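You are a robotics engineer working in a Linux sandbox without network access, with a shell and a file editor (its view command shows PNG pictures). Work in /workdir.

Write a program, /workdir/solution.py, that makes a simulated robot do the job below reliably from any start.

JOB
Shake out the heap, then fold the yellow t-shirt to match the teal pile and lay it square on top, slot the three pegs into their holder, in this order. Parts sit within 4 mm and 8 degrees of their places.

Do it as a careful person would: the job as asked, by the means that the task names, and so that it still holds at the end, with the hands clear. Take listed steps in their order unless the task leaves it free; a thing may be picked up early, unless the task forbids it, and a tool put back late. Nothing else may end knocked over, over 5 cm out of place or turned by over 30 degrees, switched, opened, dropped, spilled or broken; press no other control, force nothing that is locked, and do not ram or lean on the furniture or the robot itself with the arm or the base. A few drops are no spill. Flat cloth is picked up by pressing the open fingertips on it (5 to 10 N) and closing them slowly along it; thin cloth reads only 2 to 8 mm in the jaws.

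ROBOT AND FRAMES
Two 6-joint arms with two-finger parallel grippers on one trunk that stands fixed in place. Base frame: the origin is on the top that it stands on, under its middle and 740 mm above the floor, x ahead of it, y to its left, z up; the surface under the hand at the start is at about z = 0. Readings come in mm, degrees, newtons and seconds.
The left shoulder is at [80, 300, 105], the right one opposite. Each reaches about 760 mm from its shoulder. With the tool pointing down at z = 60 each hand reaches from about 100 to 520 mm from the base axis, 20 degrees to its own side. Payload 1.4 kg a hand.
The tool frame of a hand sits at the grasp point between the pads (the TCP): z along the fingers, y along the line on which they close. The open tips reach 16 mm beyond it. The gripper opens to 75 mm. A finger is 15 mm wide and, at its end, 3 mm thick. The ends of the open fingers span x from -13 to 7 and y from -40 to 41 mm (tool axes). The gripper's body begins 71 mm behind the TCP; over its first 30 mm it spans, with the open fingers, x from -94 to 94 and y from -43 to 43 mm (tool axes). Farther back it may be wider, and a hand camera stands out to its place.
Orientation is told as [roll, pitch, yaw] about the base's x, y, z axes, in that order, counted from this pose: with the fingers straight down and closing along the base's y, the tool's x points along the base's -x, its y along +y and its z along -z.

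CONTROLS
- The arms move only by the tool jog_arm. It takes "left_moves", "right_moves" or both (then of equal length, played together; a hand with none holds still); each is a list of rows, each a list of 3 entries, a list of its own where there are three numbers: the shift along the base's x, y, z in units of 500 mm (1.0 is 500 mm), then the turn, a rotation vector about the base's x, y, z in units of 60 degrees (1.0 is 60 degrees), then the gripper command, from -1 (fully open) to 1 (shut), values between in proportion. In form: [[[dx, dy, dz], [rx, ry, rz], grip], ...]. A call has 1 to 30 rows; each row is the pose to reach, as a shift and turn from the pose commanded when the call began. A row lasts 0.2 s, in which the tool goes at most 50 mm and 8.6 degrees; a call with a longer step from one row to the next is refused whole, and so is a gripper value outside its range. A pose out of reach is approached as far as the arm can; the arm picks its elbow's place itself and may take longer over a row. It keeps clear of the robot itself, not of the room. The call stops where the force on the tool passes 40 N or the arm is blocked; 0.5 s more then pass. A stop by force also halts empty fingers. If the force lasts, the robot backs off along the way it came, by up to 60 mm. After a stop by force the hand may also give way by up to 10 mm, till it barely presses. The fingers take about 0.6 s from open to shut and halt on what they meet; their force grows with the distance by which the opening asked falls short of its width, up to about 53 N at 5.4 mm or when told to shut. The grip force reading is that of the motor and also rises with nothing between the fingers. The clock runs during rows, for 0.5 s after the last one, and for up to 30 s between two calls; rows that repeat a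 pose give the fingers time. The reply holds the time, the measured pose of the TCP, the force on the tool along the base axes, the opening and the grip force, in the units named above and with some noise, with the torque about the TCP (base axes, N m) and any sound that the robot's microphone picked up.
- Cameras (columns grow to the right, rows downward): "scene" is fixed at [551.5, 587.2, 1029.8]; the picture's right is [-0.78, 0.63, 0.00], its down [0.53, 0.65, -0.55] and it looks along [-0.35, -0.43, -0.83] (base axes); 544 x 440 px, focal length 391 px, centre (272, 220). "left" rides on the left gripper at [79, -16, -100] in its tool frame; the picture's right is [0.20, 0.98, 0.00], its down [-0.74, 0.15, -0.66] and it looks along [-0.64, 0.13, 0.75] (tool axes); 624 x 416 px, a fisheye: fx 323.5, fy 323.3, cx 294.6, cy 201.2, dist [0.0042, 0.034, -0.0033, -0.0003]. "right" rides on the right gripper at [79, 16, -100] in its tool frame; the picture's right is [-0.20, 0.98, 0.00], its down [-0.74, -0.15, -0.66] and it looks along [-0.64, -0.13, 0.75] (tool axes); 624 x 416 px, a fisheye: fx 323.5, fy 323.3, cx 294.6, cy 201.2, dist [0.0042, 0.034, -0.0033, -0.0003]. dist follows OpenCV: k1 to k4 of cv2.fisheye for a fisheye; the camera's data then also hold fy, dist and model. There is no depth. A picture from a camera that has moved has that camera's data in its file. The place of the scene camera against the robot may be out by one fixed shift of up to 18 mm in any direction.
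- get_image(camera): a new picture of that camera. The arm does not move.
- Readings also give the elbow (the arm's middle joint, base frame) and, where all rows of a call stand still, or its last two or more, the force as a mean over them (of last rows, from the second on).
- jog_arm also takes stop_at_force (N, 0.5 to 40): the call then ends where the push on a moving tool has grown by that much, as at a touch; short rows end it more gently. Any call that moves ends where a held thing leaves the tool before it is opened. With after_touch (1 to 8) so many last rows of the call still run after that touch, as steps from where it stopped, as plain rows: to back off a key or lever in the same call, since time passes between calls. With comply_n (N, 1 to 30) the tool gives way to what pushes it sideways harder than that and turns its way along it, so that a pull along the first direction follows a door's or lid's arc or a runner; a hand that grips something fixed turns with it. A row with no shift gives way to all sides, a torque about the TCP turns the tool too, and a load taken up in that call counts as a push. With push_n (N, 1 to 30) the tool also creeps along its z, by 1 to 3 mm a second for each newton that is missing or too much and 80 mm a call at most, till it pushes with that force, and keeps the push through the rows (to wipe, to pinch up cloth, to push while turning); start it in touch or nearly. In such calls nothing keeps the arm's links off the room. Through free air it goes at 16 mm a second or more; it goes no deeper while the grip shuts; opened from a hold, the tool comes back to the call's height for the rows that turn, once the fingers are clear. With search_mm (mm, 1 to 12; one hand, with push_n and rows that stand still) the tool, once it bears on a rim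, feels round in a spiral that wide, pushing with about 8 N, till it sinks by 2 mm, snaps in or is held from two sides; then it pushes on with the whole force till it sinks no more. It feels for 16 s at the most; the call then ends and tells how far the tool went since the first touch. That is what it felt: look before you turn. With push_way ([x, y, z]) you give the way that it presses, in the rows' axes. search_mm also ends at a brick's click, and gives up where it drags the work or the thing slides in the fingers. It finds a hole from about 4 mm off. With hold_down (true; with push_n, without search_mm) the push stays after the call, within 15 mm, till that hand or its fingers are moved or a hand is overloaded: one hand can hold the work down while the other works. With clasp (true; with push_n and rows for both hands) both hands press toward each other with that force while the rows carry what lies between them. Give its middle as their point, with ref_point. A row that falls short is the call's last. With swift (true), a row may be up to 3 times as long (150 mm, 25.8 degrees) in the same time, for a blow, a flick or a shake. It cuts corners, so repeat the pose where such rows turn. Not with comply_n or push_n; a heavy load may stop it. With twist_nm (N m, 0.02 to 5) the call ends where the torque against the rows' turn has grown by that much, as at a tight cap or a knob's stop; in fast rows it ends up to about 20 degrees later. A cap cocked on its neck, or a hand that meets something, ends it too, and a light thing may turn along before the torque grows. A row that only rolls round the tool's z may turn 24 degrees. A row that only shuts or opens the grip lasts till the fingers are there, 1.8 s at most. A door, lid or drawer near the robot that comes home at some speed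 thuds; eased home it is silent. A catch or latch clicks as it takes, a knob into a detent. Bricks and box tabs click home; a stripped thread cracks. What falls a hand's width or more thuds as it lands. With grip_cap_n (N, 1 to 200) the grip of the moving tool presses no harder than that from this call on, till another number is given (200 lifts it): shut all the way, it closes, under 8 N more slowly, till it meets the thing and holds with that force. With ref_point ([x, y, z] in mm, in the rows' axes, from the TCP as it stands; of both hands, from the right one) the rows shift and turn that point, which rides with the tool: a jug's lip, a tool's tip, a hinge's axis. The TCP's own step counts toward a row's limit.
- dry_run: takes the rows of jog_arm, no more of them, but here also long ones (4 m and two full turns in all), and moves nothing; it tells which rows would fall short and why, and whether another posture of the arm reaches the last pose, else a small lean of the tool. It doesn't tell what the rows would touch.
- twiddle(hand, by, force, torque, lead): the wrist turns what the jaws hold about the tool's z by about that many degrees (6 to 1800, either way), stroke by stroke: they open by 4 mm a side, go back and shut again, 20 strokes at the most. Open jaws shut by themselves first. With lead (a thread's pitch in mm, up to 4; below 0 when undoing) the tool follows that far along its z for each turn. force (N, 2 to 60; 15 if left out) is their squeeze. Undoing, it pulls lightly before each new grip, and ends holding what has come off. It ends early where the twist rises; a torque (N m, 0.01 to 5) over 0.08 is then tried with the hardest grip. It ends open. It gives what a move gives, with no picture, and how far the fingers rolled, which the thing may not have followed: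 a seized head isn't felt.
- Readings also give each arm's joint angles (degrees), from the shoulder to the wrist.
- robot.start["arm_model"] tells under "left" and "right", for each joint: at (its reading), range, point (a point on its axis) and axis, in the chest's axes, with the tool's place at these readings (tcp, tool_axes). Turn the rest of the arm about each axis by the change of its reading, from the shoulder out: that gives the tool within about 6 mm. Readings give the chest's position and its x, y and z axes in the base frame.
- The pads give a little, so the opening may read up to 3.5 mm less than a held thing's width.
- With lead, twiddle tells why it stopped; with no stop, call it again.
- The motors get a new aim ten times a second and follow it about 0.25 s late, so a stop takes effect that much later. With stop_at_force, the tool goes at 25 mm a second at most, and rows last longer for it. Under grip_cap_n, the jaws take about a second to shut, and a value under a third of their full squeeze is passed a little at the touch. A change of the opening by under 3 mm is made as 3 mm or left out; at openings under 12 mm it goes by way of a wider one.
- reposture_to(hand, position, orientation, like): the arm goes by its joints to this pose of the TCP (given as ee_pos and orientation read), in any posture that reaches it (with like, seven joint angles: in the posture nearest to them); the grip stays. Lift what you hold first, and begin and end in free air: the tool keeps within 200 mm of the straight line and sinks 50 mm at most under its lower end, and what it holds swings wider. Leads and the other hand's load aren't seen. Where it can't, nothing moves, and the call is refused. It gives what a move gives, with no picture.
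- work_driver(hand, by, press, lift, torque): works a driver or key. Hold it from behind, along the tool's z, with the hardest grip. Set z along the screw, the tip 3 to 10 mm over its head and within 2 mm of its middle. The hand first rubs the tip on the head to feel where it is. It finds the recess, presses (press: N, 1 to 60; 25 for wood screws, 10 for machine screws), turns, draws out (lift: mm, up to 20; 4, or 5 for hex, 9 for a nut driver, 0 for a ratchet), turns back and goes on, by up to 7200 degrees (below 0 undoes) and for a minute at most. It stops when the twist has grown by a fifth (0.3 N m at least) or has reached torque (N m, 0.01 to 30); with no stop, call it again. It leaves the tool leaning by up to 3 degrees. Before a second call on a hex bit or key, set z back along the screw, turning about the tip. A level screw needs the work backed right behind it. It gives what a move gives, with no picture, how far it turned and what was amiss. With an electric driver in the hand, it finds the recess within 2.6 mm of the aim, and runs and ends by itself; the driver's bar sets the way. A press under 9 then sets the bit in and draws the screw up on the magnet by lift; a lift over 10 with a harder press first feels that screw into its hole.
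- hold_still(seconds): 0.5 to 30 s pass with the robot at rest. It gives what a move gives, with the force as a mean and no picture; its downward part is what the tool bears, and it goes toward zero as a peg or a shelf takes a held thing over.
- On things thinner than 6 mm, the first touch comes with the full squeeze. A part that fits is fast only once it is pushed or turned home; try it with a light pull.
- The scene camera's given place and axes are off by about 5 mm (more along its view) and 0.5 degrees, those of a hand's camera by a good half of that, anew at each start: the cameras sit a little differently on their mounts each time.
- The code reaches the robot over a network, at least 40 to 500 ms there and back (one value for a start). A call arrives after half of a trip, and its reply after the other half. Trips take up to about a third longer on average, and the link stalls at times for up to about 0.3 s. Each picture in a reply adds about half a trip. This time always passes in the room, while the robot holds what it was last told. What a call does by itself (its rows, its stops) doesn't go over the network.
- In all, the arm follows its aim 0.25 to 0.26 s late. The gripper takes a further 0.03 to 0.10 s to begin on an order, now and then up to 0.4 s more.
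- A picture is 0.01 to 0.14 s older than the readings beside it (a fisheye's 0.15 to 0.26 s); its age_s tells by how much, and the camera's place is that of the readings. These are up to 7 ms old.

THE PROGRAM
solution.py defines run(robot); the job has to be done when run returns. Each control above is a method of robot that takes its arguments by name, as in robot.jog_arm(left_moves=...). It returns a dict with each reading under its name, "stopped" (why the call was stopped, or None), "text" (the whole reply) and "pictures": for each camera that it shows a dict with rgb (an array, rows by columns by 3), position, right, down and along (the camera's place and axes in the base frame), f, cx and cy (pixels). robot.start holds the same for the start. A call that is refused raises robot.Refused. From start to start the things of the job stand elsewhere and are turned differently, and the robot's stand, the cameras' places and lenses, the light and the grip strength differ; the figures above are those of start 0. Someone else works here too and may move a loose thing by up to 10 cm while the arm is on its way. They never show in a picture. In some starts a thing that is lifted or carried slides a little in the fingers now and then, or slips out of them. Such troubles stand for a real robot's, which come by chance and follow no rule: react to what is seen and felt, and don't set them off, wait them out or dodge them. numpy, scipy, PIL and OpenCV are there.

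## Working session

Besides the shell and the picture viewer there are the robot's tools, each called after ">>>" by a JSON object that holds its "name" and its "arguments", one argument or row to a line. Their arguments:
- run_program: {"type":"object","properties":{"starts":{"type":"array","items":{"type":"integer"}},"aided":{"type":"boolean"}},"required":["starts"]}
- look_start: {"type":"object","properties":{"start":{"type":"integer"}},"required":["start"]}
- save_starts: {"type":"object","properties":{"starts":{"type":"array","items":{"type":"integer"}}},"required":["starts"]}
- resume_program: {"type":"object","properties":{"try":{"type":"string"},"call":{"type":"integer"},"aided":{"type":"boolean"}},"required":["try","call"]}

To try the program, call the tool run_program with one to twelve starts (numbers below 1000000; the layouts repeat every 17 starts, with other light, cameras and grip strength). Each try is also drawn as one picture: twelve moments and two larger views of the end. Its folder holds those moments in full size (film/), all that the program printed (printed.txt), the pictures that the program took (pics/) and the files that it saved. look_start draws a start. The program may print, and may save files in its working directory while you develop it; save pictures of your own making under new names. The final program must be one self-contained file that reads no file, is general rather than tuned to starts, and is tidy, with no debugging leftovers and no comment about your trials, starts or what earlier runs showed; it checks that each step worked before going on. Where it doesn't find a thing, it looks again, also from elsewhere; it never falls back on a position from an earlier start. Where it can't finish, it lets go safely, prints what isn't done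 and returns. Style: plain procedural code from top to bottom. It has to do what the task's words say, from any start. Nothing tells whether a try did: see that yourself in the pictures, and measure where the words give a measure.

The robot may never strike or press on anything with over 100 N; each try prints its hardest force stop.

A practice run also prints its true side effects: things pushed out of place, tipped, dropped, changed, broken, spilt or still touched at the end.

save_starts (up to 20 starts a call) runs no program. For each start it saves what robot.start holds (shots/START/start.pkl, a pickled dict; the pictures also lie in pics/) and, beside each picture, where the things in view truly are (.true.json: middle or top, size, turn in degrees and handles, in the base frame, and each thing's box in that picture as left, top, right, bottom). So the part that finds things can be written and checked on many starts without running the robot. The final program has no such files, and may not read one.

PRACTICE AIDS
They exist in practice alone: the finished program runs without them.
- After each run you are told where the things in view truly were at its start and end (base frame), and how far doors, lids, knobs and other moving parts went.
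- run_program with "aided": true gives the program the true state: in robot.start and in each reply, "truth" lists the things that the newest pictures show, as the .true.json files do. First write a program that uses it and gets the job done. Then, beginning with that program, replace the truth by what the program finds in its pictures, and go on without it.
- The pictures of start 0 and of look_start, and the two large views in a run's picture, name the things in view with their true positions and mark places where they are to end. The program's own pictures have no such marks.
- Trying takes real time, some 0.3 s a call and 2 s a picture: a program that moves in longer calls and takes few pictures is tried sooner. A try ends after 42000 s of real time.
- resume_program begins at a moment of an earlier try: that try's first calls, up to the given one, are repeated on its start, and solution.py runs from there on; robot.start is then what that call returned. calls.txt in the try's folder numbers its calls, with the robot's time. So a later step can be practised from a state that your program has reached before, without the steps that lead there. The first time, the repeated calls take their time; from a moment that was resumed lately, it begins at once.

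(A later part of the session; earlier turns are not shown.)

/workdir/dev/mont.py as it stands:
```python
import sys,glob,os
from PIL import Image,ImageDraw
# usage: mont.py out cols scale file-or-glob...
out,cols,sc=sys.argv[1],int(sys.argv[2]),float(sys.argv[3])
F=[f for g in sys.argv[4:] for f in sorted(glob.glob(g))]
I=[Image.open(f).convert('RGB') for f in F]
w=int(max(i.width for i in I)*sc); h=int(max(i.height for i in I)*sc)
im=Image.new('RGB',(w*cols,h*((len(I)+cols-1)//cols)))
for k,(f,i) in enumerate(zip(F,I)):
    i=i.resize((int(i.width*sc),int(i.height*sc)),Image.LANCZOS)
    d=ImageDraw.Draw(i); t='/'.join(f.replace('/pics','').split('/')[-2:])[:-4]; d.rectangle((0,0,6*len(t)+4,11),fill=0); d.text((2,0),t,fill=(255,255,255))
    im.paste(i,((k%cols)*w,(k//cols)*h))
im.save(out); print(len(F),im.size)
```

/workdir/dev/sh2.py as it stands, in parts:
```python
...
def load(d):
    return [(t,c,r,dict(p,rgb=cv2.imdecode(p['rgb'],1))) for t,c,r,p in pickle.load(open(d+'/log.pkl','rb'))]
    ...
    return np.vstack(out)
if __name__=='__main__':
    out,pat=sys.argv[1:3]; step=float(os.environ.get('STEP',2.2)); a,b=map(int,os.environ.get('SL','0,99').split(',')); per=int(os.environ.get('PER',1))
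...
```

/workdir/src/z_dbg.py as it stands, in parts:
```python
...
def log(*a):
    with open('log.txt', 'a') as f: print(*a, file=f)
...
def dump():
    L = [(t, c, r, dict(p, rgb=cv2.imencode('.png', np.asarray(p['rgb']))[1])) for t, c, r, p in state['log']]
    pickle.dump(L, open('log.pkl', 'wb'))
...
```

```bash
cd /workdir; cat src/e_pegs.py; cat src/z_dbg.py src/job23.py src/job24.py
```

```text
# ---------------------------------------------------------------- pegs and holder

SLOTS = (30.0, 0.0, -30.0)  # places of the slots across the holder
SLOT_FLOOR, RAIL_TOP = 8, 16
GRIP_HEIGHT = 8.5  # of the fingertips over a held peg's underside, so that they stay above the rails
TABLE_END = 575  # beyond this x the cameras see the room


def greenness(view):
    r, g, b = view[..., 0], view[..., 1], view[..., 2]
    return (g - r - np.maximum(0, b - g + 8)) / (g + 30)


def redness(view):
    r, g, b = view[..., 0], view[..., 1], view[..., 2]
    return (r - g - 2.5 * np.maximum(0, g - b)) / (r + 30) - 0.12


def green(view, step):
    return (greenness(view) > 0.03) & (view[..., 2] - view[..., 0] < 0.8 * (view[..., 1] - view[..., 0]))


def green_block(view, step):
    """Green, with the slots between the holder's rails filled in."""
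    return morph(green(view, step), cv2.MORPH_CLOSE, 30 / step)


def red(view, step):
    return (redness(view) > 0.08) & (view[..., 0] > 70)


def pink(view):
    """Red, even where glare has bleached it."""
    r, g, b = view[..., 0], view[..., 1], view[..., 2]
    return r - g - 1.5 * np.maximum(0, g - b) > 6


def holder_shape(hit):
    """How far inside the holder's green parts each line of sight passes; `hit` gives its x and y at a height."""
    levels = [hit(z) for z in (SLOT_FLOOR, RAIL_TOP)]
    outline = np.max([np.minimum(47 - abs(x), 50 - abs(y)) for x, y in levels], 0)
    slots = [np.min([np.minimum(41 - abs(x), 7.8 - abs(y - slot)) for x, y in levels], 0) for slot in SLOTS]
    return np.minimum(outline, -np.max(slots, 0))


def peg_shape(hit, layers=((0.5, 10), (3, 28), (8.5, 38), (14, 28), (16.5, 10))):
    """Likewise for a peg; each layer has a height and tells how far the tapered end reaches there."""
    levels = [(hit(z), length) for z, length in layers]
    return np.max([np.minimum(np.minimum(38 + x, length - x), 6 - abs(y)) for (x, y), length in levels], 0)


def slotted_peg_shape(hit):
    return peg_shape(hit, ((6.5, 36), (8.5, 38), (14, 28), (16.5, 10)))


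def fit(picture, colour, shape, guess, half, doubt):
    """Pose of a thing, near a guess, at which its shape covers the pixels of its colour best, and the misfit.

    `doubt` tells how far the guess may be off: shifts and turns along the thing's own axes.
    """
    p, R = guess
    local = grid((0, 0), half, 1)
    points = p + np.dstack([local, np.full(local.shape[:2], 10)]) @ R.T
    view = sample(picture, points)
    strength = colour(view)
    dim = view.max(-1) < 0.42 * np.percentile(view.max(-1), 70)
    glare = (view.min(-1) > 215) | ((view.min(-1) > 150) & (redness(view) > -0.1))
    hidden = (dim & (strength < 0.1)) | glare | (red(view, 1) & (colour is greenness))
    clear = ~morph(hidden, cv2.MORPH_DILATE, 3)
    target = np.clip(0.4 + 5 * strength, 0, 1)
    eye, doubt = np.array(picture["position"], float), np.array(doubt, float)

    def moved(change):
        return p + R @ (change * doubt)[:3], R @ cv2.Rodrigues(np.radians((change * doubt)[3:]))[0]

    def misfit(change, blur, used):
        q, S = moved(change)
        origin, sight = (eye - q) @ S, (points[used] - eye) @ S
        inside = shape(lambda z: (origin[:2] + sight[:, :2] * (z - origin[2]) / sight[:, 2:]).T)
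        wrong = 0.5 + 0.5 * np.tanh(inside / blur) - target[used]
        return np.concatenate([np.tanh(1.5 * wrong) * blur / 1.5, change * 2.5])

    change = np.zeros(6)
    for blur, skip in ((5, 3), (2, 2), (0.8, 1)):
        used = clear & (np.indices(clear.shape) % skip == 0).all(0)
        found = least_squares(misfit, change, args=(blur, used), max_nfev=12)
        change = found.x
    state['fit'] = view, target, clear, np.arctanh(misfit(change, 0.8, np.ones(clear.shape, bool))[:-6].reshape(clear.shape) * 1.5 / .8) / 1.5 + target  #dbg
    return moved(change), (abs(found.fun) > 0.38).sum() / max(1, target[used].sum())


def combined(a, b):
    """Pose b, given in the frame of pose a."""
    return a[0] + a[1] @ b[0], a[1] @ b[1]


def inverse(a):
    return -a[1].T @ a[0], a[1].T


def level(p, yaw):
    return at(p, SLOT_FLOOR), turn(UP, yaw)


def holder_in(picture, guess=None):
    """The holder's pose in a hand's picture, or None."""
    guesses = [guess] if guess else []
    for points in patches(picture, green_block, np.array(picture["position"]) + [80, 0, 0], 300, 2, (12,)):
        centre, axis, length, width = box_of(points)
        if 60 < min(length, width) and max(length, width) < 135:
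            guesses += [(at(centre, 0), turn(UP, angle(axis) + extra)) for extra in (0, 90, -90)]
    for start in guesses:
        if start[1][0, 0] > -0.1:
            holder, misfit = fit(picture, greenness, holder_shape, start, 64, (10, 10, 10, 3, 3, 6))
            log('  holder', show(holder), 'misfit', round(misfit, 3))  #dbg
            stayed = start is guess and np.linalg.norm(holder[0] - guess[0]) < 8
            if misfit < (0.42 if stayed else 0.2):
                return holder
    return None


def pegs_in(picture, centre, half):
    """Rough poses of the pegs in a picture, by their near ends, since glare may bleach the far ones."""
    found = []
    for points in patches(picture, red, centre, half, 1, (20,)):
        middle, axis, length, width = box_of(points)
        if width > length:
            axis, length, width = left_of(axis) * np.sign(-axis[1]), width, length
        log('  red', middle.round(), round(angle(axis)), round(length), round(width))  #dbg
        if 16 < length < 110 and width < 36 and middle[0] - axis[0] * length / 2 < TABLE_END - 15:
            found.append(level(middle + axis * (40 - length / 2), angle(axis)))
    return found


def seat(holder, slot):
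    return combined(holder, (np.array([0, slot, SLOT_FLOOR]), np.eye(3)))


def peg_in_slot(picture, holder, slot):
    """The pose of the peg that covers a slot, if one does, and whether it lies flat in it."""
    place = seat(holder, slot)
    top = place[0] + np.dstack([grid((-15, 0), (18, 5), 1), np.full((37, 11), 14)]) @ place[1].T
    if pink(sample(picture, top)).mean() < 0.15:
        return None, False
    peg, misfit = fit(picture, redness, slotted_peg_shape, place, (50, 14), (5, 5, 0.3, 0.2, 0.3, 5))
    off = combined(inverse(place), peg)
    aside = abs(off[0][1]) + 38 * abs(off[1][1, 0])
    log('  seated', slot, show(off), 'aside', aside.round(1), 'misfit', round(misfit, 3))  #dbg
    return peg, misfit < 0.25 and abs(off[0][0]) < 6 and aside < V['aside']


def upright(places, yaw):
    """Tool axes with which the right hand reaches these places, its jaws level and closing across `yaw`."""
    return plan({"right": (np.array(places), tool(yaw))}, SAME_SLOPE)[0]["right"]


def find_holder():
    """Roughly where the scene camera shows the holder."""
    for radius in (200, 320):
        park((450, -380), radius)
        for points in patches(look("scene"), green_block, (400, -200), (200, 560), 2, (12,)):
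            if all(75 < size < 160 for size in box_of(points)[2:]):
                return box_of(points)[0]
    raise Setback("the peg holder is not in sight")


def survey_pegs():
    """The holder, its empty slots and the pegs that are not yet in it, seen from aside and above."""
    for shift in ((-70, -90), (-70, -170), (-60, 110), (-70, -280)):
        place = at(state["holder"] + shift, 105)
        fly({"right": (place, upright([place], 0))}, 105, 0)
        picture = look("right")
        holder = holder_in(picture)
        if not holder:
            state["holder"] = find_holder()
            continue
        state["holder"] = holder[0][:2]
        slots = {slot: peg_in_slot(picture, holder, slot) for slot in SLOTS}
        covering = [peg for peg, _ in slots.values() if peg]
        loose = [peg for peg in pegs_in(picture, place, 280)
                 if all(abs(combined(inverse(other), peg)[0][:2] / (60, 14)).max() > 1 for other in covering)]
        loose += [peg for peg, seated in slots.values() if peg and not seated]
        if loose or len(covering) == len(SLOTS):
            return holder, [slot for slot, (peg, _) in slots.items() if not peg], loose
    raise Setback("the holder or a peg is not in sight")


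def touch_down():
    """Lower the right hand till it bears on something; gives its height."""
    for _ in range(4):
        z = pose("right")[0][2]
        go(shifted(["right"], 0), rest=6, push_n=V['tpush'], push_way=[0, 0, -1])
        if z - pose("right")[0][2] < 4:
            break
    return pose("right")[0][2]


def holds_peg():
    return state["opening"]["right"] == 0 and reading("right", "grip_width") > 8


def pick_peg(peg, holder, heights):
    """Take a peg by its middle, at the first of these heights over the ground that works; gives its pose in the hand."""
    hand = "right"
    for _ in range(4):
        R = upright([at(peg[0], 8), at(peg[0], 50), at(holder[0], 50)], angle(peg[1][:, 0]))
        fly({hand: (at(peg[0], 55) + 8 * peg[1][:, 0], R)}, 70, 32)
        picture, before = look(hand), peg
        guesses = [peg] + sorted(pegs_in(picture, peg[0], 130), key=lambda other: np.linalg.norm(other[0] - peg[0]))[:1]
        peg, misfit = min((fit(picture, redness, peg_shape, guess, (55, 16), (8, 5, 1, 0.3, 0.5, 8)) for guess in guesses),
                          key=lambda found: found[1])
        log('  peg', show(peg), 'misfit', round(misfit, 3), 'was', show(before))  #dbg
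        if misfit > 0.4:
            raise Setback("the peg is not where it was seen")
        if np.linalg.norm((peg[0] - before[0])[:2]) < 20:
            break
    R = turn(UP, angle(peg[1][:, 0]) - angle(before[1][:, 0])) @ R
    go({hand: (at(peg[0], 36), R)}, rest=1)
    go({hand: (at(peg[0], 14 + sag(R)), R)}, step=24)
    ground = touch_down()
    for height in heights:
        goal = at(peg[0], ground + height), R
        for _ in range(3):
            go({hand: goal}, opening=32)
            if np.linalg.norm((pose(hand)[0] - goal[0]) * (0.5, 0.5, 1)) < 1.3:
                break
        go(shifted([hand], 0), opening=0, rest=3)
        p, axes = pose(hand)
        log('  ground', round(ground, 1), 'delta', round(p[2] - ground, 1))  #dbg
        if holds_peg():
            return combined(inverse((p, axes)), (at(p, ground), axes_from(np.cross(axes[:, 1], UP), -axes[:, 2])))
        go(shifted([hand], 0), opening=32, rest=2)
    raise Setback("the fingers missed the peg")


def see_held_peg(grasp, holder, slot, height=None):
    """The newest estimates of the peg's pose in the hand and of the holder's pose, from the hand's camera.

    `height` tells how far the peg is over the floor of the slot, if that is known.
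    """
    picture = look("right")
    if not holds_peg():
        raise Setback("the peg slipped from the fingers")
    holder = holder_in(picture, holder)
    if not holder:
        raise Setback("the holder is not where it was seen")
    p, R = combined(pose("right"), grasp)
    if height:
        eye = np.array(picture["position"], float)
        p = eye + (p - eye) * (seat(holder, slot)[0][2] + height - eye[2]) / (p[2] - eye[2])
    peg, misfit = fit(picture, redness, peg_shape, (p, R), (55, 14), (6, 3, 0.2, 0.1, 0.3, 0.2))
    grasp = combined(inverse(pose("right")), peg)
    log('  held', height, *map(np.round, peg_offset(grasp, holder, slot), (1, 1)), 'misfit', round(misfit, 3), 'grasp', grasp[0].round(1))  #dbg
    return grasp, holder


def peg_offset(grasp, holder, slot):
    """The held peg's shift and turn from its seat."""
    p, R = combined(inverse(seat(holder, slot)), combined(pose("right"), grasp))
    return p, angle(R[:, 0])


def rest_on_rail(grasp, holder, slot, side):
    """Set the peg on the rail to one side of its slot, where the camera shows its offset without parallax."""
    hand = "right"

    def over_rail(z):
        (p, R), (off, twist) = pose(hand), peg_offset(grasp, holder, slot)
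        return {hand: (at(p + holder[1] @ ([2, 7 * side, 0] - off * [1, 1, 0]), z), turn(UP, -twist) @ R)}

    p, R = pose(hand)
    clear = max(p[2] + 15, SLOT_FLOOR + GRIP_HEIGHT + sag(R) + 30)
    go({hand: (at(p, clear), R)}, step=20)
    for _ in range(4):
        go(over_rail(clear), step=30)
        grasp, holder = see_held_peg(grasp, holder, slot)
        if np.linalg.norm(over_rail(clear)[hand][0] - pose(hand)[0]) < 6:
            break
    go(over_rail(pose(hand)[0][2] - np.clip(peg_offset(grasp, holder, slot)[0][2] - 10, 8, 20)), step=12)
    touch_down()
    return see_held_peg(grasp, holder, slot, RAIL_TOP - SLOT_FLOOR)


def corner_first(grasp, holder, slot, side):
    """Dip a corner of the peg into the slot, slide it to the slot's near end and then to one side, and set the peg
    upright there; tells by how much it has sunk."""
    hand = "right"
    (p, R), twist = pose(hand), peg_offset(grasp, holder, slot)[1]
    origin, axes = seat(holder, slot)
    corner = combined(combined((p, R), grasp), (np.array([-38, 6.5 * side, 0]), np.eye(3)))[0]

    def tipped(x, y, rise, roll, pitch):
        swing = turn(axes[:, 0], -side * roll) @ turn(axes[:, 1], -pitch) @ turn(UP, -twist)
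        place = at(origin + axes @ [x, side * y, RAIL_TOP - SLOT_FLOOR], corner[2] + rise)
        return {hand: (place + swing @ (p - corner), swing @ R)}

    roll, pitch, x, y = V['roll'], V['pitch'], V['cx'], V['cy']
    go(shifted([hand], UP * 12), tipped(x + 3, y - 3, 10, roll, pitch), step=8)
    go(tipped(x, y, 2, roll, pitch), step=5)
    rise = touch_down() - tipped(x, y, 0, roll, pitch)[hand][0][2]
    log('  dipped', round(rise, 1), (pose(hand)[0] - tipped(x, y, rise, roll, pitch)[hand][0]).round(1)); look(hand)  #dbg
    push = {"step": V['sstep'], "rest": 3, "push_n": V['ipush'], "push_way": [0, 0, -1]}
    go(tipped(V['ex'], y, rise, roll, pitch), tipped(V['ex'], y, rise, roll, 0), wait=1, **push)
    rise = pose(hand)[0][2] - tipped(x, y, 0, roll, 0)[hand][0][2]
    go(tipped(-42, V['ey'], rise, roll, 0), tipped(-42, V['ey2'], rise, 0, 0), wait=3, **push)
    log('  SANK', round(p[2] - pose(hand)[0][2], 1), 'at', peg_offset(grasp, holder, slot)[0].round(1)); look(hand)  #dbg
    return p[2] - pose(hand)[0][2]


def insert_peg(grasp, holder, slot):
    for _ in range(4):
        side = state["side"] = -state["side"]
        grasp, holder = rest_on_rail(grasp, holder, slot, -side)
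        if corner_first(grasp, holder, slot, side) > V['sunk']:
            go(shifted(["right"], -side * V['back'] * holder[1][:, 1]))
            return release_peg()
    raise Setback("the peg does not go into its slot")


def release_peg():
    go(shifted(["right"], 0), opening=26, rest=2)
    go(shifted(["right"], -pose("right")[1][:, 2] * 45), step=20)


def set_down(place):
    """Lay the held peg down; one that is held on its side is rolled upright."""
    hand = "right"
    p, R = pose(hand)
    rolled = turn(np.cross(R[:, 1], UP), -62 if reading(hand, "grip_width") > 14.5 else 0) @ R
    go({hand: (at(p, 60), R)}, {hand: (at(place, 60), R)}, {hand: (at(place, 60), rolled)}, step=30)
    go({hand: (at(place, 22), rolled)}, step=20)
    touch_down()
    release_peg()


def slot_pegs():
    """Put the loose pegs into the empty slots until all three are seen to sit in them.

    A peg that lies on the holder or on its side is first laid down properly beside the holder.
    """
    state.update(holder=find_holder(), side=1)
    for _ in range(V['prounds']):
        holder, empty, loose = survey_pegs()
        if not loose:
            return
        peg, *others = sorted(loose, key=lambda other: np.linalg.norm(other[0] - holder[0]))
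        on_holder = abs(combined(inverse(holder), peg)[0][:2]).max() < 52
        free = next(p for p in (holder[0] + holder[1] @ [-25, y, 0] for y in range(100, 500, 50))
                    if all(np.linalg.norm(other[0] - p) > 48 for other in others))
        try:
            grasp = pick_peg(peg, holder, (1.5,) if on_holder else (GRIP_HEIGHT, 1.5))
            if np.linalg.norm(grasp[0]) < 4.5 or reading("right", "grip_width") > 14.5 or not empty:
                set_down(free)
            else:
                insert_peg(grasp, holder, max(empty, key=lambda s: np.linalg.norm(seat(holder, s)[0] - peg[0])))
        except Setback as setback:
            print("Trying again, as", setback)
            log('SETBACK', setback)  #dbg
            if holds_peg():
                set_down(free)
            else:
                release_peg()
    raise Setback("not all pegs are in the holder")
import time, pickle, inspect
V = {}
def log(*a):
    with open('log.txt', 'a') as f: print(*a, file=f)
def where():
    names = [f.function for f in inspect.stack(0)[2:]]
    names = names[:names.index('run')] if 'run' in names else names
    names = [n for n in names if n not in ('g', 'play', 'follow', 'look', 'job', '<dictcomp>', '<listcomp>')]
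    return '.'.join(names[::-1][:3]) or 'job'
def note(rows):
    r = state['readings']; state['n'] += 1
    extra = [l for l in r['text'].split('\n') if not l.startswith(('time_s', 'left_', 'right_', 'chest', 'stop')) and 'allow a turn' not in l]
    log('#%d' % state['n'], where(), 't', r['time_s'], 'wall %.0f' % (time.time() - state['t0']), r['stopped'] or '', extra or '')
    for h in rows:
        log('   ', h, pose(h)[0].round(1), 'err', (pose(h)[0] - rows[h][-1][0]).round(), r[h + '_orientation'], 'F', r[h + '_wrist_force'], 'w', r[h + '_grip_width'])
def keep(c, r, p):
    state['n'] += 1; tag = where()
    state['log'].append((tag, c, dict({k: v for k, v in state['readings'].items() if k not in ('pictures', 'text')}, n=state['n'], truth=r.get('truth'), errors=dict(state['errors']), raw={k: v for k, v in r['pictures'][c].items() if k != 'rgb'}), p))
    cv2.imwrite('v%03d_%s_%s.jpg' % (state['n'], tag, c), np.asarray(p['rgb'])[:, :, ::-1], [1, 90])
    if 'truth' in r and V.get('pegs'):
        log('  TRUTH #%d' % state['n'], *[(t['name'][:5], t['centre'], t['yaw'], t['tilt']) for t in r['truth'] if 'red' in t['name'] or 'holder' in t['name'] or 'laundry' in t['name'] and c == 'scene'])
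    if 'truth' in r and c == 'scene':
        state['truth'] = r['truth']
        for t in r['truth']:
            if 'yellow' in t['name']: log('  TRUTH #%d' % state['n'], {k: np.round(v, 2).tolist() for k, v in t.items() if k not in ('name', 'box')})
            elif 'teal' in t['name'] and t['centre'][2] > 30: log('  TRUTH pile', t['centre'], t['yaw'])
def dump():
    L = [(t, c, r, dict(p, rgb=cv2.imencode('.png', np.asarray(p['rgb']))[1])) for t, c, r, p in state['log']]
    pickle.dump(L, open('log.pkl', 'wb'))
def begin(robot):
    state.update(robot=robot, readings=robot.start, opening={h: 75 for h in HANDS}, grip={}, t0=time.time(), n=0, log=[], truth=robot.start.get('truth'))
    state.update(shaken=False, errors={name: usual for name, (usual, _) in ERRORS.items()}); state['mount'] = {h: camera_mount(h) for h in HANDS}
def truth(name): return [t for t in state['truth'] if name in t['name']]
def which(robot):
    k = robot.start['pictures']['scene']['position']
    return min(IDS, key=lambda i: np.linalg.norm(np.subtract(IDS[i], k)))
def trace(st, wishes, cost):
    if not V.get('trace'): return
    q = {h: joints(h, *st[h]) for h in st}
    log('    plan', where(), '%.2f' % cost, *['%s p%s q%s x%s z%s s%.0f ex%.0f' % (h[0], st[h][0].round().astype(int), q[h].round().astype(int), st[h][1][:, 0].round(1), st[h][1][:, 2].round(1), strain(h, q[h][None], balls(OTHER[h], q[OTHER[h]]) if len(q) > 1 else None, 0)[0], np.degrees(np.arccos(np.clip(st[h][1][:, 0] @ wishes[h][1][:, 0], -1, 1))) if wishes else 0) for h in st])
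def show(P): return '%s %s' % (P[0].round(1), Rot.from_matrix(P[1]).as_euler('xyz', degrees=True).round(1))
def job():
    pile = see_pile()
    choose_lane(pile[0])
    try:
        hem, along = shake_out()
        calibrate(hem, along); V['pics'] = 1
        points, along = fold_sides(hem, along, V['width'])
        points, packet = fold_in_half(points, along, V['length'])
        see_stack(*stack(points, packet))
    except Setback as e:
        log('STOPPED', e); print('STOPPED', e); look('scene'); put_down(); park()
    if V['pegs']: slot_pegs()
def run(robot):
    begin(robot); V.update(VAR[which(robot)]); log(V)
    try: job()
    except Setback as e: log('STOPPED', e); print('STOPPED', e); look('scene')
    finally: dump()
DEF = dict(trace=0, pics=0, pegs=0, tries=7, hemx=152, order=('left', 'right'),
    views=((30, 110, 190, -70), (30, -110, 210, 70), (380, 110, 190, 70), (380, -110, 190, -70), (200, 0, 330, 0), (60, 0, 230, 0)),
    spreads=1, rdepth=20, rpull=35, rlean=30, rlift=45, rbrush=26,
    width=178, taper=16, sdepth=22, sback=30, hdepth=22, sslant=0, wait=35, in_top=7, in_hem=7, send=(14, 19), hend=15, rise=.75, lift=10, round=1, fstep=34, trail=40, brush=22, serr=70,
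    length=220, cslant=35, cback=14, cdepth=27, cslope=12, cleast=2, crise=.75, cend=24, loss=6, clean=20, csweep=180, cbrush=28, ctaut=3, centre=.5,
    pleft=(32, 24, 0), pend_pinch=1, pright=(26, 30, 0), pslope=(35, 12), proll=(1, 0), pleast=3, pout=0, ptaut=2, pclear=0, pdrag=15, psag=4, plean=10, pcarry=30, plift=50,
    ppath=((.82, .88, 80), (.52, .63, 60), (.22, .32, 30), (.05, .14, 8)), pend=17, pstep=26, pbrush=36, pgap=18,
    tpush=7, aside=6, bias=3, rub=16, ipush=4, prounds=7)
VAR = {i: dict(DEF) for i in IDS}
for i, d in {
    1: dict(),
    4: dict(rlean=0, cslant=20, pend_pinch=0, pright=(32, 24, 0), pslope=(35, 25), proll=(1, 1)),
    8: dict(rlift=22, rise=.55, crise=.9, pdrag=35),
    13: dict(spreads=2, round=0, csweep=0, cslant=0, cback=22, pdrag=0),
    15: dict(rlean=0, rlift=22, trail=15, cslant=45, cback=10, plift=0),
    16: dict(spreads=2, rpull=50, rise=.9, lift=0, crise=.6, pslope=(20, 12), pleast=2),
    18: dict(rlean=50, trail=55, round=0, crise=.9, pdrag=35, pright=(26, 38, 0), pleft=(32, 30, 0)),
    21: dict(spreads=2, rlift=70, sslant=25, sback=18, csweep=0, cslant=35, pend_pinch=0, pright=(32, 24, 0), pslope=(35, 25), proll=(1, 1), pdrag=35),
    25: dict(spreads=2, order=('right', 'left'), cslope=22, cdepth=32, pstep=16),
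    30: dict(rdepth=28, sdepth=28, fstep=22, csweep=180, cslant=25, pslope=(35, 30)),
    32: dict(spreads=2, rlean=0, rise=.6, round=0, csweep=0, cslant=0, cback=22, crise=.6, pstep=40, pcarry=40),
    33: dict(rbrush=40, brush=35, cbrush=40, pbrush=20, pend=10),
}.items(): VAR[i].update(d)
def job():
    slot_pegs()
def run(robot):
    begin(robot); V.update(VAR[which(robot)]); log(V)
    try: job()
    except Setback as e: log('STOPPED', e); print('STOPPED', e); look('scene')
    finally: dump()
DEF = dict(pegs=1, tpush=7, aside=6, roll=18, pitch=5, cx=-36, cy=4, ex=-46, ey=18, ey2=15, back=4, sstep=3, ipush=4, sunk=2.8, prounds=6)
VAR = {i: dict(DEF) for i in IDS}
for i, d in {1: dict(roll=24), 4: dict(pitch=3), 6: dict(roll=12), 8: dict(ey=15, ey2=13), 13: dict(ipush=3), 15: dict(ey=21, ey2=17), 12: dict(ex=-43)}.items(): VAR[i].update(d)
```

```bash
cd /workdir; cat dev/peg2.py; ls runs | grep ^025; python dev/peg2.py runs/025_start* 2>&1 | cut -c1-220 | head -90
```

```text
import sys,re,numpy as np,ast
for d in sys.argv[1:]:
    print('==',d); out=[]; pend=None; T=None
    def rel():
        h=[t for t in T if t[0]=='peg h']; p=[t for t in T if t[0]=='red p']
        if not h or not p: return '?'
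        h=h[0]; p=max(p,key=lambda t:(t[1][2]+t[3]/10.,-np.linalg.norm(np.subtract(t[1][:2],tip)))) if pend!='S' else min(p,key=lambda t:np.linalg.norm(np.subtract(t[1][:2],tip))); a=np.radians(h[2]-90); dd=np.subtract(p[1],h[1])[:2]
        u,v=dd@[np.cos(a),np.sin(a)],dd@[-np.sin(a),np.cos(a)]; v-=30*np.round(v/30)
        return '(%.0f %.0f y%.0f z%d t%d)'%(u,v,p[2]-h[2],p[1][2],p[3])
    for l in open(d+'/log.txt'):
        m=re.match(r"    right \[(.*?)\]",l)
        if m: tip=np.array(m[1].split(),float)[:2]
        m=re.match(r"  TRUTH #(\d+) (\(.*)",l)
        if m:
            T=ast.literal_eval('['+m[2].replace(') (','),(')+']'); n=m[1]
            if pend: out.append(rel()+('\n' if pend=='S' else '')); pend=None
        if l.startswith('  ground'): out.append('PICK d%s\n'%l.split()[-1])
        m=re.match(r"  held 8 \[(.*?)\] (\S+) misfit (\S+)",l)
        if m: e=[float(x) for x in m[1].split()]; out.append('#%s e(%.0f %.0f y%.0f)%s'%(n,e[0],e[1],float(m[2]),rel()))
        if l.startswith('  dipped'): out.append('dip '+l.split()[1]); pend='D'
        if l.startswith('  SANK'): out.append('sank '+l.split()[1]); pend='S'
    print(' '.join(out)[:1250])
025_start1
025_start12
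025_start13
025_start15
025_start16
025_start2
025_start3
025_start4
025_start6
025_start8
== runs/025_start1
PICK d8.5
 #22 e(2 5 y0)(-1 6 y-1 z25 t0) dip -8.0 (-1 -4 y0 z23 t25) sank 7.1 (-3 -0 y1 z17 t1)
 PICK d9.3
 #51 e(9 -8 y0)(6 -7 y1 z25 t1) dip -0.9 (-2 4 y1 z28 t25) sank 2.2 (-3 1 y0 z22 t3)
 #67 e(5 6 y0)(-1 7 y0 z27 t4) dip -5.5 (-5 -4 y-1 z28 t26) sank 4.6 (-4 1 y-1 z21 t6)
 PICK d9.2
 #97 e(11 -9 y-1)(5 -8 y-1 z25 t1) dip 0.6 (-5 4 y0 z29 t27) sank 0.3 (-5 0 y0 z24 t1)
 #113 e(11 11 y4)(2 7 y0 z25 t1) dip -0.8 (-10 -6 y-6 z29 t27) sank -0.6 (-9 -3 y-4 z25 t1)
 #127 e(6 -9 y-2)(-0 -7 y-2 z25 t2) dip -1.0 (-7 7 y1 z28 t27) sank 1.1 (-8 6 y-1 z25 t1)
 #141 e(9 8 y2)(1 6 y-1 z25 t1) dip -1.3 (-12 -6 y-4 z29 t25) sank -0.6 (-12 -3 y0 z25 t1)
 PICK d10.9
 #175 e(3 -7 y0)(1 -6 y0 z24 t0) dip -6.9 (-1 3 y0 z22 t26) sank 7.8 (-2 -0 y-1 z16 t0)

== runs/025_start12
PICK d11.2
 #21 e(2 6 y-0)(1 6 y0 z25 t1) dip -7.9 (-1 -2 y0 z24 t20) sank 7.8 (-1 1 y0 z17 t2)
 PICK d9.8
 #51 e(4 -7 y0)(3 -7 y0 z25 t0) dip -1.8 (-2 1 y0 z26 t19) sank 7.1 (-2 -0 y0 z17 t1)
 PICK d8.8
 #79 e(5 6 y0)(3 7 y-1 z25 t1) dip -9.0 (0 -3 y0 z22 t20) sank 7.4 (-2 -1 y0 z17 t1)

== runs/025_start13
PICK d9.1
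 #23 e(3 8 y-0)(3 8 y-1 z25 t2) dip -0.6 (2 5 y-1 z27 t17) sank 5.8 (-2 1 y0 z19 t3)
 PICK d10.0
 #52 e(2 -10 y-0)(1 -9 y0 z25 t2) dip -7.5 (2 -3 y-1 z25 t23) sank 6.6 (-1 -0 y-1 z19 t5)
 PICK d7.3
 #83 e(4 9 y3)(-0 7 y-1 z25 t2) dip 0.3 (-2 3 y-6 z28 t17) sank 5.2 (-1 -0 y1 z19 t3)

== runs/025_start15
PICK d9.2
 #21 e(6 6 y-0)(5 6 y0 z25 t0) dip -4.6 (-3 -2 y-1 z25 t20) sank 6.4 (-2 0 y0 z17 t1)
 PICK d9.1
 #53 e(8 -10 y-0)(4 -9 y-1 z25 t0) dip 0.3 (-3 3 y0 z29 t20) sank -0.2 (-3 -0 y1 z25 t1)
 #69 e(4 8 y0)(2 9 y-1 z25 t1) dip -6.0 (-2 -1 y-1 z25 t20) sank 6.3 (-1 -0 y0 z18 t2)
 PICK d9.2
 #99 e(10 -8 y-0)(6 -8 y0 z25 t0) dip 0.3 (-4 2 y0 z30 t20) sank -0.3 (-7 6 y1 z25 t1)
 #113 e(6 7 y-0)(2 7 y-1 z25 t1) dip -1.4 (-4 -0 y-1 z28 t19) sank 0.4 (-7 -0 y1 z24 t2)
 #127 e(6 -6 y0)(2 -5 y0 z26 t2) dip -1.8 (-4 3 y0 z29 t21) sank 1.8 (-4 1 y0 z24 t2)
 #143 e(4 6 y-0)(-0 6 y0 z27 t3) dip -4.9 (-5 -0 y-1 z27 t19) sank 3.2 (-7 -1 y0 z22 t4)

== runs/025_start16
PICK d10.2
 #23 e(1 8 y0)(0 8 y0 z25 t2) dip -6.8 (0 0 y0 z25 t22) sank 6.8 (-1 0 y1 z17 t4)
 PICK d11.4
 #55 e(6 -7 y-0)(2 -6 y0 z25 t0) dip -0.1 (-3 -1 y1 z27 t18) sank 6.6 (-1 -1 y0 z18 t2)
 PICK d11.6
 #86 e(10 7 y1)(4 6 y0 z25 t0) dip -5.3 (-4 -1 y-2 z27 t22) sank 2.8 (-4 -1 y-1 z22 t6)

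== runs/025_start2
PICK d10.1
 #20 e(2 5 y-0)(2 5 y0 z25 t1) dip -4.6 (2 4 y0 z24 t18) sank 4.0 (-3 0 y1 z21 t6)
 PICK d9.1
 #52 e(3 -6 y2)(-0 -6 y0 z25 t2) dip -5.9 (-2 0 y0 z25 t22) sank 7.1 (-2 1 y-1 z18 t2)
 PICK d7.4
 PICK d8.3
 #103 e(4 -6 y0)(3 -4 y1 z25 t1) dip -6.1 (1 -1 y1 z25 t22) sank 7.6 (-2 0 y0 z17 t2)

== runs/025_start3
PICK d9.2
 #22 e(3 6 y-0)(2 6 y-1 z25 t1) dip -1.6 (1 2 y-1 z27 t19) sank 7.7 (-1 0 y0 z17 t1)
 PICK d8.7
 #50 e(6 -8 y0)(4 -9 y-1 z25 t1) dip -1.9 (0 -3 y-1 z27 t21) sank 7.4 (-2 -0 y0 z17 t1)
 PICK d12.2
 #78 e(8 5 y-0)(6 7 y-1 z25 t1) dip -5.0 (1 2 y-1 z23 t19) sank 3.7 (-1 -1 y0 z20 t6)

== runs/025_start4
PICK d11.5
 #21 e(2 6 y0)(2 6 y0 z25 t0) dip -6.4 (2 6 y-1 z24 t21) sank 6.3 (-2 1 y0 z19 t4)
 PICK d11.9
 #53 e(5 -9 y-0)(3 -9 y-1 z25 t0) dip -3.1 (0 -2 y1 z23 t19) sank 7.0 (-1 0 y0 z18 t3)
 PICK d6.0
 #84 e(8 6 y-0)(2 6 y0 z24 t1) dip -1.7 (-5 4 y0 z28 t22) sank -0.7 (-6 6 y0 z25 t3)
 #98 e(7 -6 y-0)(5 -6 y0 z25 t1) dip 2.4 (-3 -2 y1 z27 t19) sank -0.3 (-3 -2 y1 z25 t1)
 #112 e(4 7 y0)(2 7 y-1 z25 t2) dip -6.4 (-0 2 y-2 z25 t21) sank 0.6 (-1 1 y3 z25 t3)
 #127 e(7 -8 y-0)(5 -8 y0 z25 t1) dip -0.7 (-2 0 y1 z24 t19) sank 5.3 (-2 -0 y1 z20 t1)

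== runs/025_start6
PICK d8.6
 #23 e(1 7 y-0)(-3 8 y-1 z25 t2) dip -0.4 (-3 0 y-1 z29 t12) sank -0.0 (-7 -4 y-1 z25 t1)
 #37 e(2 -8 y-0)(-1 -7 y-1 z25 t2) dip -12.9 (2 1 y-1 z20 t15) sank 8.4 (-2 0 y0 z17 t3)
 PICK d7.8
 #69 e(1 6 y0)(-3 6 y0 z25 t2) dip -0.8 (-2 0 y-1 z28 t11) sank -0.4 (-2 2 y0 z25 t2)
 #85 e(3 -6 y-0)(1 -6 y-1 z24 t3) dip -5.9 (-2 -2 y-1 z26 t17) sank 6.0 (-2 1 y0 z18 t3)

== runs/025_start8
PICK d6.8
 #20 e(5 9 y0)(2 9 y0 z25 t1) dip -7.2 (-2 -3 y0 z23 t21) sank 4.4 (-3 -1 y0 z20 t1)
 PICK d6.0
```

```bash
cd /workdir; cat > dev/pegall.py <<'E'
import sys,re,numpy as np,ast,glob,collections
rows=collections.Counter()
for d in sorted(glob.glob('runs/0*')):
    try: L=open(d+'/log.txt').read().split('\n')
    except: continue
    seen=set()
    for l in L:
        m=re.match(r"  TRUTH #(\d+) (\(.*)",l)
        if not m: continue
        try: T=ast.literal_eval('['+m[2].replace(') (','),(')+']')
        except: continue
        h=[t for t in T if t[0]=='peg h']
        if not h: continue
        h=h[0]; a=np.radians(h[2]-90)
        for p in T:
            if p[0]!='red p': continue
            dd=np.subtract(p[1],h[1])[:2]; u,v=dd@[np.cos(a),np.sin(a)],dd@[-np.sin(a),np.cos(a)]
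            k=np.round(v/30); v-=30*k
            if abs(k)<=1 and abs(v)<1.8 and abs(u)<20 and p[1][2]<26 and p[3]<9 and abs(p[2]-h[2])<2.5:
                key=(round(u),p[1][2],p[3])
                if key not in seen: seen.add(key); rows[key]+=1
by=collections.defaultdict(list)
for (u,z,t),n in sorted(rows.items()): by[u].append('z%dt%d:%d'%(z,t,n))
for u in by: print(u,' '.join(by[u]))
E
python dev/pegall.py; ls runs | cut -c1-3 | uniq -c | tr '\n' ' '; python - <<'E'
import json,glob
for t in json.load(open(glob.glob('/workdir/shots/1/pics/*scene.true.json')[0])):
    if 'peg' in t['name']: print(t)
E
```

```text
-7 z21t7:1 z22t4:1 z24t2:1 z25t2:1
-6 z25t2:1
-5 z21t6:1 z24t1:1
-4 z21t6:2 z22t6:1 z24t2:1 z25t1:2
-3 z16t0:3 z17t0:6 z17t1:1 z18t0:1 z20t1:1 z21t6:4 z22t2:1 z22t3:2 z22t4:1 z23t3:2 z25t1:2
-2 z16t0:19 z16t1:1 z17t0:28 z17t1:7 z17t2:2 z17t3:3 z18t1:2 z18t2:3 z18t3:2 z19t0:2 z19t1:2 z19t3:3 z19t4:1 z20t0:1 z20t1:3 z21t1:1 z21t2:1 z21t6:1 z24t1:2 z24t2:1 z24t3:3 z25t1:3 z25t2:2
-1 z16t0:21 z16t1:1 z17t0:41 z17t1:3 z17t2:3 z17t3:3 z17t4:1 z18t0:1 z18t1:2 z18t2:4 z18t3:4 z19t1:2 z19t3:3 z19t5:1 z20t1:1 z20t6:1 z21t1:1 z22t1:1 z23t1:1 z23t2:1 z24t1:2 z24t3:1 z24t4:1 z25t1:2 z25t2:1 z25t4:1
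0 z16t0:18 z16t1:1 z17t0:28 z17t1:3 z17t2:3 z17t3:1 z17t8:1 z18t0:1 z18t1:2 z18t2:4 z18t5:1 z19t1:2 z19t3:1 z20t1:2 z20t2:1 z21t1:1 z22t1:2 z22t3:1 z24t2:1 z25t0:1 z25t1:2
1 z16t0:17 z16t1:1 z17t0:23 z17t1:3 z17t2:2 z17t3:1 z18t1:1 z18t2:5 z18t3:2 z18t4:2 z18t5:1 z19t1:3 z19t2:2 z20t0:1 z20t1:1 z20t2:2 z20t6:1 z21t1:1 z21t2:1 z21t6:3 z21t7:1 z22t8:1 z23t1:1 z23t2:1 z24t0:2 z24t1:4 z24t2:1 z24t3:1 z25t0:3 z25t1:1 z25t2:2 z25t3:1
2 z16t0:11 z16t1:1 z16t2:1 z17t0:16 z17t1:2 z17t2:2 z17t4:1 z18t1:2 z18t2:5 z18t4:1 z19t1:4 z19t2:3 z20t1:2 z20t2:2 z20t6:1 z21t0:1 z21t1:2 z21t2:2 z21t6:3 z21t7:1 z22t1:3 z22t4:1 z23t0:1 z23t2:1 z23t7:1 z24t0:3 z24t1:6 z24t2:4 z24t3:1 z24t4:1 z24t8:1 z25t0:1 z25t1:5 z25t2:2 z25t6:1
3 z16t0:2 z16t2:1 z17t0:7 z19t2:1 z20t3:1 z21t6:2 z22t8:1 z23t3:1 z24t0:2 z24t1:7 z24t2:1 z25t0:1 z25t1:3 z25t2:2 z25t3:1
4 z21t6:4 z24t0:2 z24t1:7 z24t2:4 z24t3:2 z25t0:1 z25t1:4 z25t2:2 z25t3:2
5 z21t6:1 z21t7:1 z24t1:5 z24t2:4 z24t3:2 z25t1:1 z25t2:2 z25t3:1
6 z24t1:3 z24t2:5 z24t3:2
7 z24t1:1 z24t2:2
8 z21t7:1 z24t2:3
9 z24t2:1 z24t3:1
      1 002       5 003      12 004       8 005      12 006       1 007       1 008       2 009       2 010      12 012       6 013      12 014      12 015      12 016       1 017       1 018      12 019       8 020      12 021      12 022      12 023      12 024      10 025 Traceback (most recent call last):
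  File "<stdin>", line 3, in <module>
TypeError: string indices must be integers, not 'str'
```

```bash
cd /workdir; ls runs/025_start16 | head -80; tail -30 runs/025_start16/log.txt | cut -c1-250
```

```text
calls.txt
film
film.png
log.pkl
log.txt
pics
printed.txt
solution.py
v002_slot_pegs.find_holder_scene.jpg
v004_slot_pegs.survey_pegs_right.jpg
v006_slot_pegs.pick_peg_right.jpg
v017_slot_pegs.insert_peg.rest_on_rail_right.jpg
v019_slot_pegs.insert_peg.rest_on_rail_right.jpg
v023_slot_pegs.insert_peg.rest_on_rail_right.jpg
v028_slot_pegs.insert_peg.corner_first_right.jpg
v031_slot_pegs.insert_peg.corner_first_right.jpg
v036_slot_pegs.survey_pegs_right.jpg
v038_slot_pegs.pick_peg_right.jpg
v049_slot_pegs.insert_peg.rest_on_rail_right.jpg
v051_slot_pegs.insert_peg.rest_on_rail_right.jpg
v055_slot_pegs.insert_peg.rest_on_rail_right.jpg
v059_slot_pegs.insert_peg.corner_first_right.jpg
v062_slot_pegs.insert_peg.corner_first_right.jpg
v067_slot_pegs.survey_pegs_right.jpg
v069_slot_pegs.pick_peg_right.jpg
v080_slot_pegs.insert_peg.rest_on_rail_right.jpg
v082_slot_pegs.insert_peg.rest_on_rail_right.jpg
v086_slot_pegs.insert_peg.rest_on_rail_right.jpg
v091_slot_pegs.insert_peg.corner_first_right.jpg
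v094_slot_pegs.insert_peg.corner_first_right.jpg
v099_slot_pegs.survey_pegs_right.jpg
#88 slot_pegs.insert_peg.corner_first t 105.0 wall 436  
    right [ 476.  -429.    34.4] err [-0.  1.  1.] [20.4, -29.0, -7.0] F [-3.1, 2.0, -1.4] w 11.9
#89 slot_pegs.insert_peg.corner_first t 107.0 wall 446  
    right [ 475.7 -427.6   27.5] err [-0.  1. -7.] [21.3, -29.1, -7.3] F [-0.1, -0.7, 7.4] w 11.6
#90 slot_pegs.insert_peg.corner_first t 109.1 wall 454  
    right [ 476.4 -427.1   26.1] err [ 1.  0. -1.] [21.6, -29.3, -7.4] F [-1.8, 0.4, 6.1] w 11.6
  dipped -5.3 [0.3 2.6 0. ]
  TRUTH #91 ('peg h', [483.0, -393.0, 8.0], 91.0, 0) ('red p', [480.0, -424.0, 27.0], 89.0, 22) ('red p', [482.0, -394.0, 17.0], 91.0, 0) ('red p', [481.0, -362.0, 17.0], 91.0, 0)
#92 slot_pegs.insert_peg.corner_first t 111.7 wall 465  
    right [ 473.4 -428.2   23.8] err [6. 1. 1.] [19.5, -25.6, -5.5] F [-2.1, 1.1, 5.4] w 11.6
#93 slot_pegs.insert_peg.corner_first t 115.5 wall 481  
    right [ 471.3 -431.2   23.6] err [-1.  2.  2.] [-0.5, -26.0, 3.8] F [0.9, 1.9, 4.3] w 11.6
  SANK 2.8 at [-4.1 -6.   4.8]
  TRUTH #94 ('peg h', [478.0, -397.0, 8.0], 91.0, 0) ('red p', [475.0, -428.0, 22.0], 90.0, 6) ('red p', [477.0, -398.0, 17.0], 91.0, 0) ('red p', [476.0, -367.0, 17.0], 91.0, 0)
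#95 slot_pegs.insert_peg.go t 116.5 wall 488  
    right [ 471.5 -430.2   24.1] err [ 0. -3.  1.] [-1.2, -26.1, 4.2] F [4.2, -0.3, 5.0] w 11.6
#96 slot_pegs.insert_peg.release_peg t 117.9 wall 492  
    right [ 467.4 -431.6   22.7] err [-4. -1. -1.] [-1.6, -25.0, 4.2] F [-0.3, 0.6, 0.3] w 25.7
#97 slot_pegs.insert_peg.release_peg t 119.1 wall 495  
    right [ 447.5 -433.4   59.9] err [-2. -1. -4.] [-1.7, -24.2, 4.3] F [0.6, 0.2, -1.4] w 25.7
  fly [-40, -28, -28, -20, -20]
#98 slot_pegs.survey_pegs.fly t 120.4 wall 499  
    right [ 401.4 -481.6  108. ] err [2. 1. 3.] [-1.1, -3.8, -0.3] F [-4.3, 2.7, -2.3] w 0.0
  TRUTH #99 ('peg h', [478.0, -397.0, 8.0], 91.0, 0) ('red p', [475.0, -427.0, 21.0], 90.0, 6) ('red p', [477.0, -398.0, 17.0], 91.0, 0) ('red p', [476.0, -367.0, 17.0], 91.0, 0)
  holder [ 465.2 -397.2   -5.3] [0.1 1.1 5.9] misfit 0.007
  seated 30.0 [-1.3 -0.3 -0. ] [-0.  -0.   0.1] aside 0.4 misfit 0.006
  seated 0.0 [-1.  -0.6 -0. ] [ 0. -0. -0.] aside 0.7 misfit 0.006
  seated -30.0 [-0.7  0.2 -0. ] [-0.  -0.  -1.1] aside 0.9 misfit 0.043
  red [ 434. -372.] 5 32 16
  red [ 434. -402.] 6 26 14
```

```bash
cd /workdir; python dev/mont.py /tmp/m.png 2 1.0 runs/025_start16/v023* runs/025_start16/v086* runs/025_start6/v023* runs/025_start1/v097*; cat dev/slot.py | head -40
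```

```text
4 (1248, 832)
import sys,glob; sys.path.insert(0,'/workdir/dev')
from sh2 import *
ns['log']=lambda *a:None; ns['show']=lambda P:''; ns['V']=dict(aside=6)
res=[]
for d in sorted(glob.glob('runs/02[124]_*')+glob.glob('runs/019_*')):
    for t,c,r,p in load(d):
        if 'survey_pegs' in t and c=='right' and r.get('truth'):
            H=[k for k in r['truth'] if 'holder' in k['name']]
            if not H: continue
            h=ns['holder_in'](p)
            if not h: print('no holder',d,r['n']); continue
            a=np.radians(H[0]['yaw']-90)
            for slot in (30,0,-30):
                full=[k for k in r['truth'] if 'red' in k['name'] and np.linalg.norm(np.array(k['centre'][:2])-H[0]['centre'][:2]-slot*np.array([-np.sin(a),np.cos(a)]))<12]
                place=ns['seat'](h,slot); top = place[0] + np.dstack([ns['grid']((-15, 0), (18, 5), 1), np.full((37, 11), 14)]) @ place[1].T
                v=ns['sample'](p,top); R,G,B=v[...,0],v[...,1],v[...,2]
                res.append((len(full),ns['red'](v,1).mean(),((R-G-2.5*np.maximum(0,G-B))>12).mean(),((R-G-1.5*np.maximum(0,G-B))>6).mean(),d[5:],r['n'],slot))
for full in (0,1):
    X=[x for x in res if bool(x[0])==full]; print('full',full,len(X))
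    for k in (1,2,3):
        X.sort(key=lambda x:x[k]*(1 if full else -1)); print('  ',k,[(round(float(x[k]),2),)+x[4:] for x in X[:6]])
```

View /tmp/m.png

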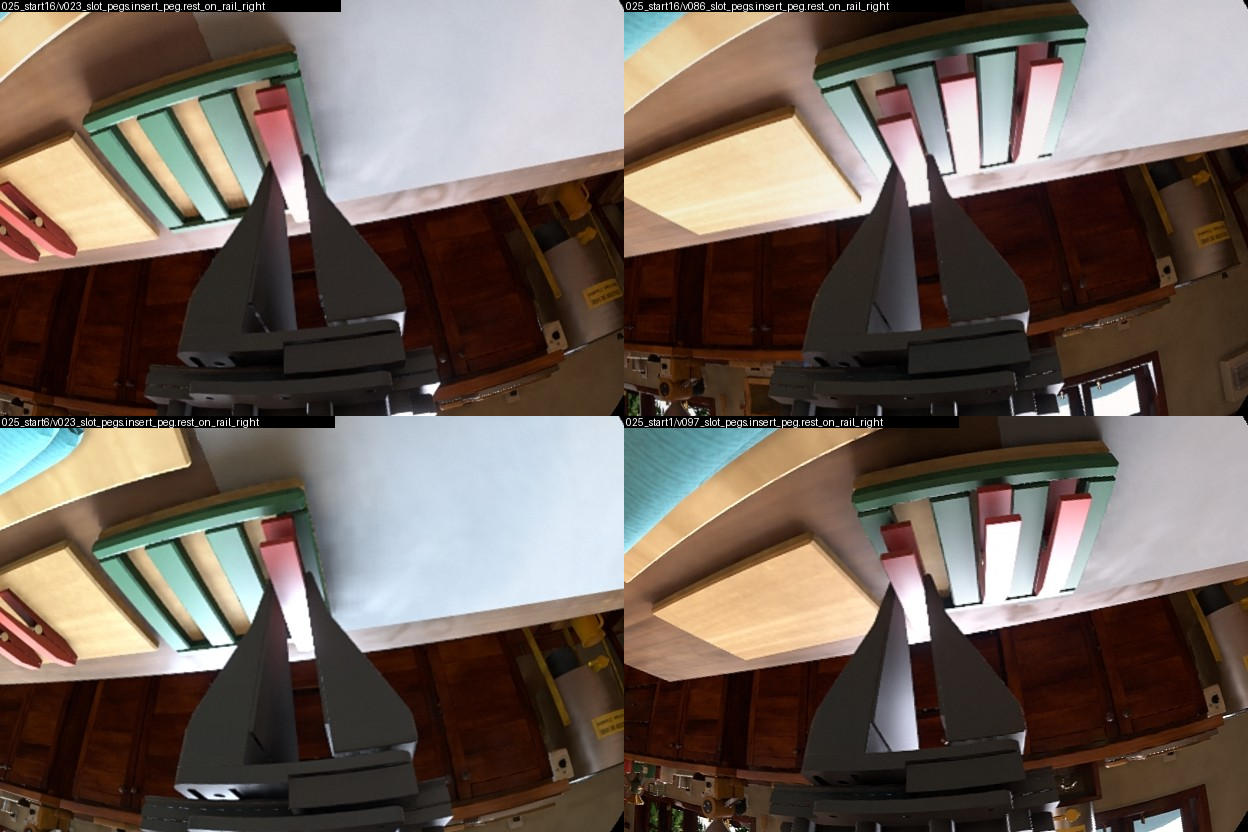

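```bash
cd /workdir; cat dev/sh2.py | head -40; cat > dev/rail.py <<'E'
import sys,glob,re,pickle; sys.path.insert(0,'/workdir/dev')
from sh2 import *
from scipy.spatial.transform import Rotation as Rot
def cases():
    out=[]
    for d in sorted(glob.glob('runs/02[45]_*')):
        pics={r['n']:(r,p) for t,c,r,p in load(d) if 'rest_on_rail' in t}
        n=None
        for l in open(d+'/log.txt'):
            m=re.match(r"  TRUTH #(\d+)",l)
            if m: n=int(m[1])
            m=re.match(r"  holder \[(.*?)\] \[(.*?)\]",l)
            if m: H=np.array(m[1].split(),float),Rot.from_euler('xyz',np.array(m[2].split(),float),degrees=True).as_matrix()
            m=re.match(r"  held 8 \[(.*?)\] (\S+) misfit",l)
            if m and n in pics:
                r,p=pics[n]; e=np.array(m[1].split(),float); T=r['truth']
                h=[t for t in T if 'holder' in t['name']]; pg=[t for t in T if 'red' in t['name']]
                if not h or not pg: continue
                h=h[0]; pg=max(pg,key=lambda t:t['centre'][2]); a=np.radians(h['yaw']-90); dd=np.subtract(pg['centre'],h['centre'])[:2]
                u,v=dd@[np.cos(a),np.sin(a)],dd@[-np.sin(a),np.cos(a)]; slot=30*np.round(v/30)
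                if pg['centre'][2] in (24,25): out.append((d[5:],n,p,H,e,float(m[2]),slot,u,v-slot,pg['tilt']))
    return out
if __name__=='__main__':
    C=cases(); pickle.dump(C,open('/tmp/rail.pkl','wb')); print(len(C)); E=np.array([(c[4][0]-c[7],c[4][1]-c[8]) for c in C]); print(E.mean(0),E.std(0))
E
python dev/rail.py
```

```text
# sh2.py out pattern-of-tags runs...   top views (scene + survey) per run, one row per run
import sys,pickle,cv2,numpy as np,re,os
ns={}; exec(open('/workdir/src/a_arm.py').read()+open('/workdir/src/b_see.py').read()+open('/workdir/src/e_pegs.py').read(),ns)
def load(d):
    return [(t,c,r,dict(p,rgb=cv2.imdecode(p['rgb'],1))) for t,c,r,p in pickle.load(open(d+'/log.pkl','rb'))]
def tv(p,c=(350,20),half=(250,280),step=2.2,z=5):
    v=ns['top_view'](p,ns['grid'](np.array(c,float),half,step),z)[::-1,::-1]
    return np.ascontiguousarray(np.clip(v,0,255).astype(np.uint8)[:,:,::-1])
def label(im,s): cv2.putText(im,s,(2,11),0,.38,(0,0,0),3); cv2.putText(im,s,(2,11),0,.38,(255,255,255),1); return im
def tile(rows):
    w=max(sum(i.shape[1] for i in r) for r in rows if r)
    out=[]
    for r in rows:
        if not r: continue
        h=max(i.shape[0] for i in r); x=np.hstack([np.pad(i,((0,h-i.shape[0]),(0,0),(0,0))) for i in r]); out.append(np.pad(x,((0,0),(0,w-x.shape[1]),(0,0))))
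    return np.vstack(out)
if __name__=='__main__':
    out,pat=sys.argv[1:3]; step=float(os.environ.get('STEP',2.2)); a,b=map(int,os.environ.get('SL','0,99').split(',')); per=int(os.environ.get('PER',1))
    c=eval(os.environ.get('C','350,20')); half=eval(os.environ.get('H','250,280')); z=float(os.environ.get('Z',5))
    rows=[]
    for d in sys.argv[3:]:
        rows.append([label(tv(p,c,half,step,z),'%s #%d %s'%(d.split('start')[-1],r['n'],t[:14])) for t,cm,r,p in [e for e in load(d) if re.search(pat,e[0]+'_'+e[1])][a:b]])
    rows=[sum(rows[i:i+per],[]) for i in range(0,len(rows),per)]
    cv2.imwrite(out,tile(rows),[1,88])
155
[ 2.37101213 -0.42117221] [1.91327007 0.75142031]
```

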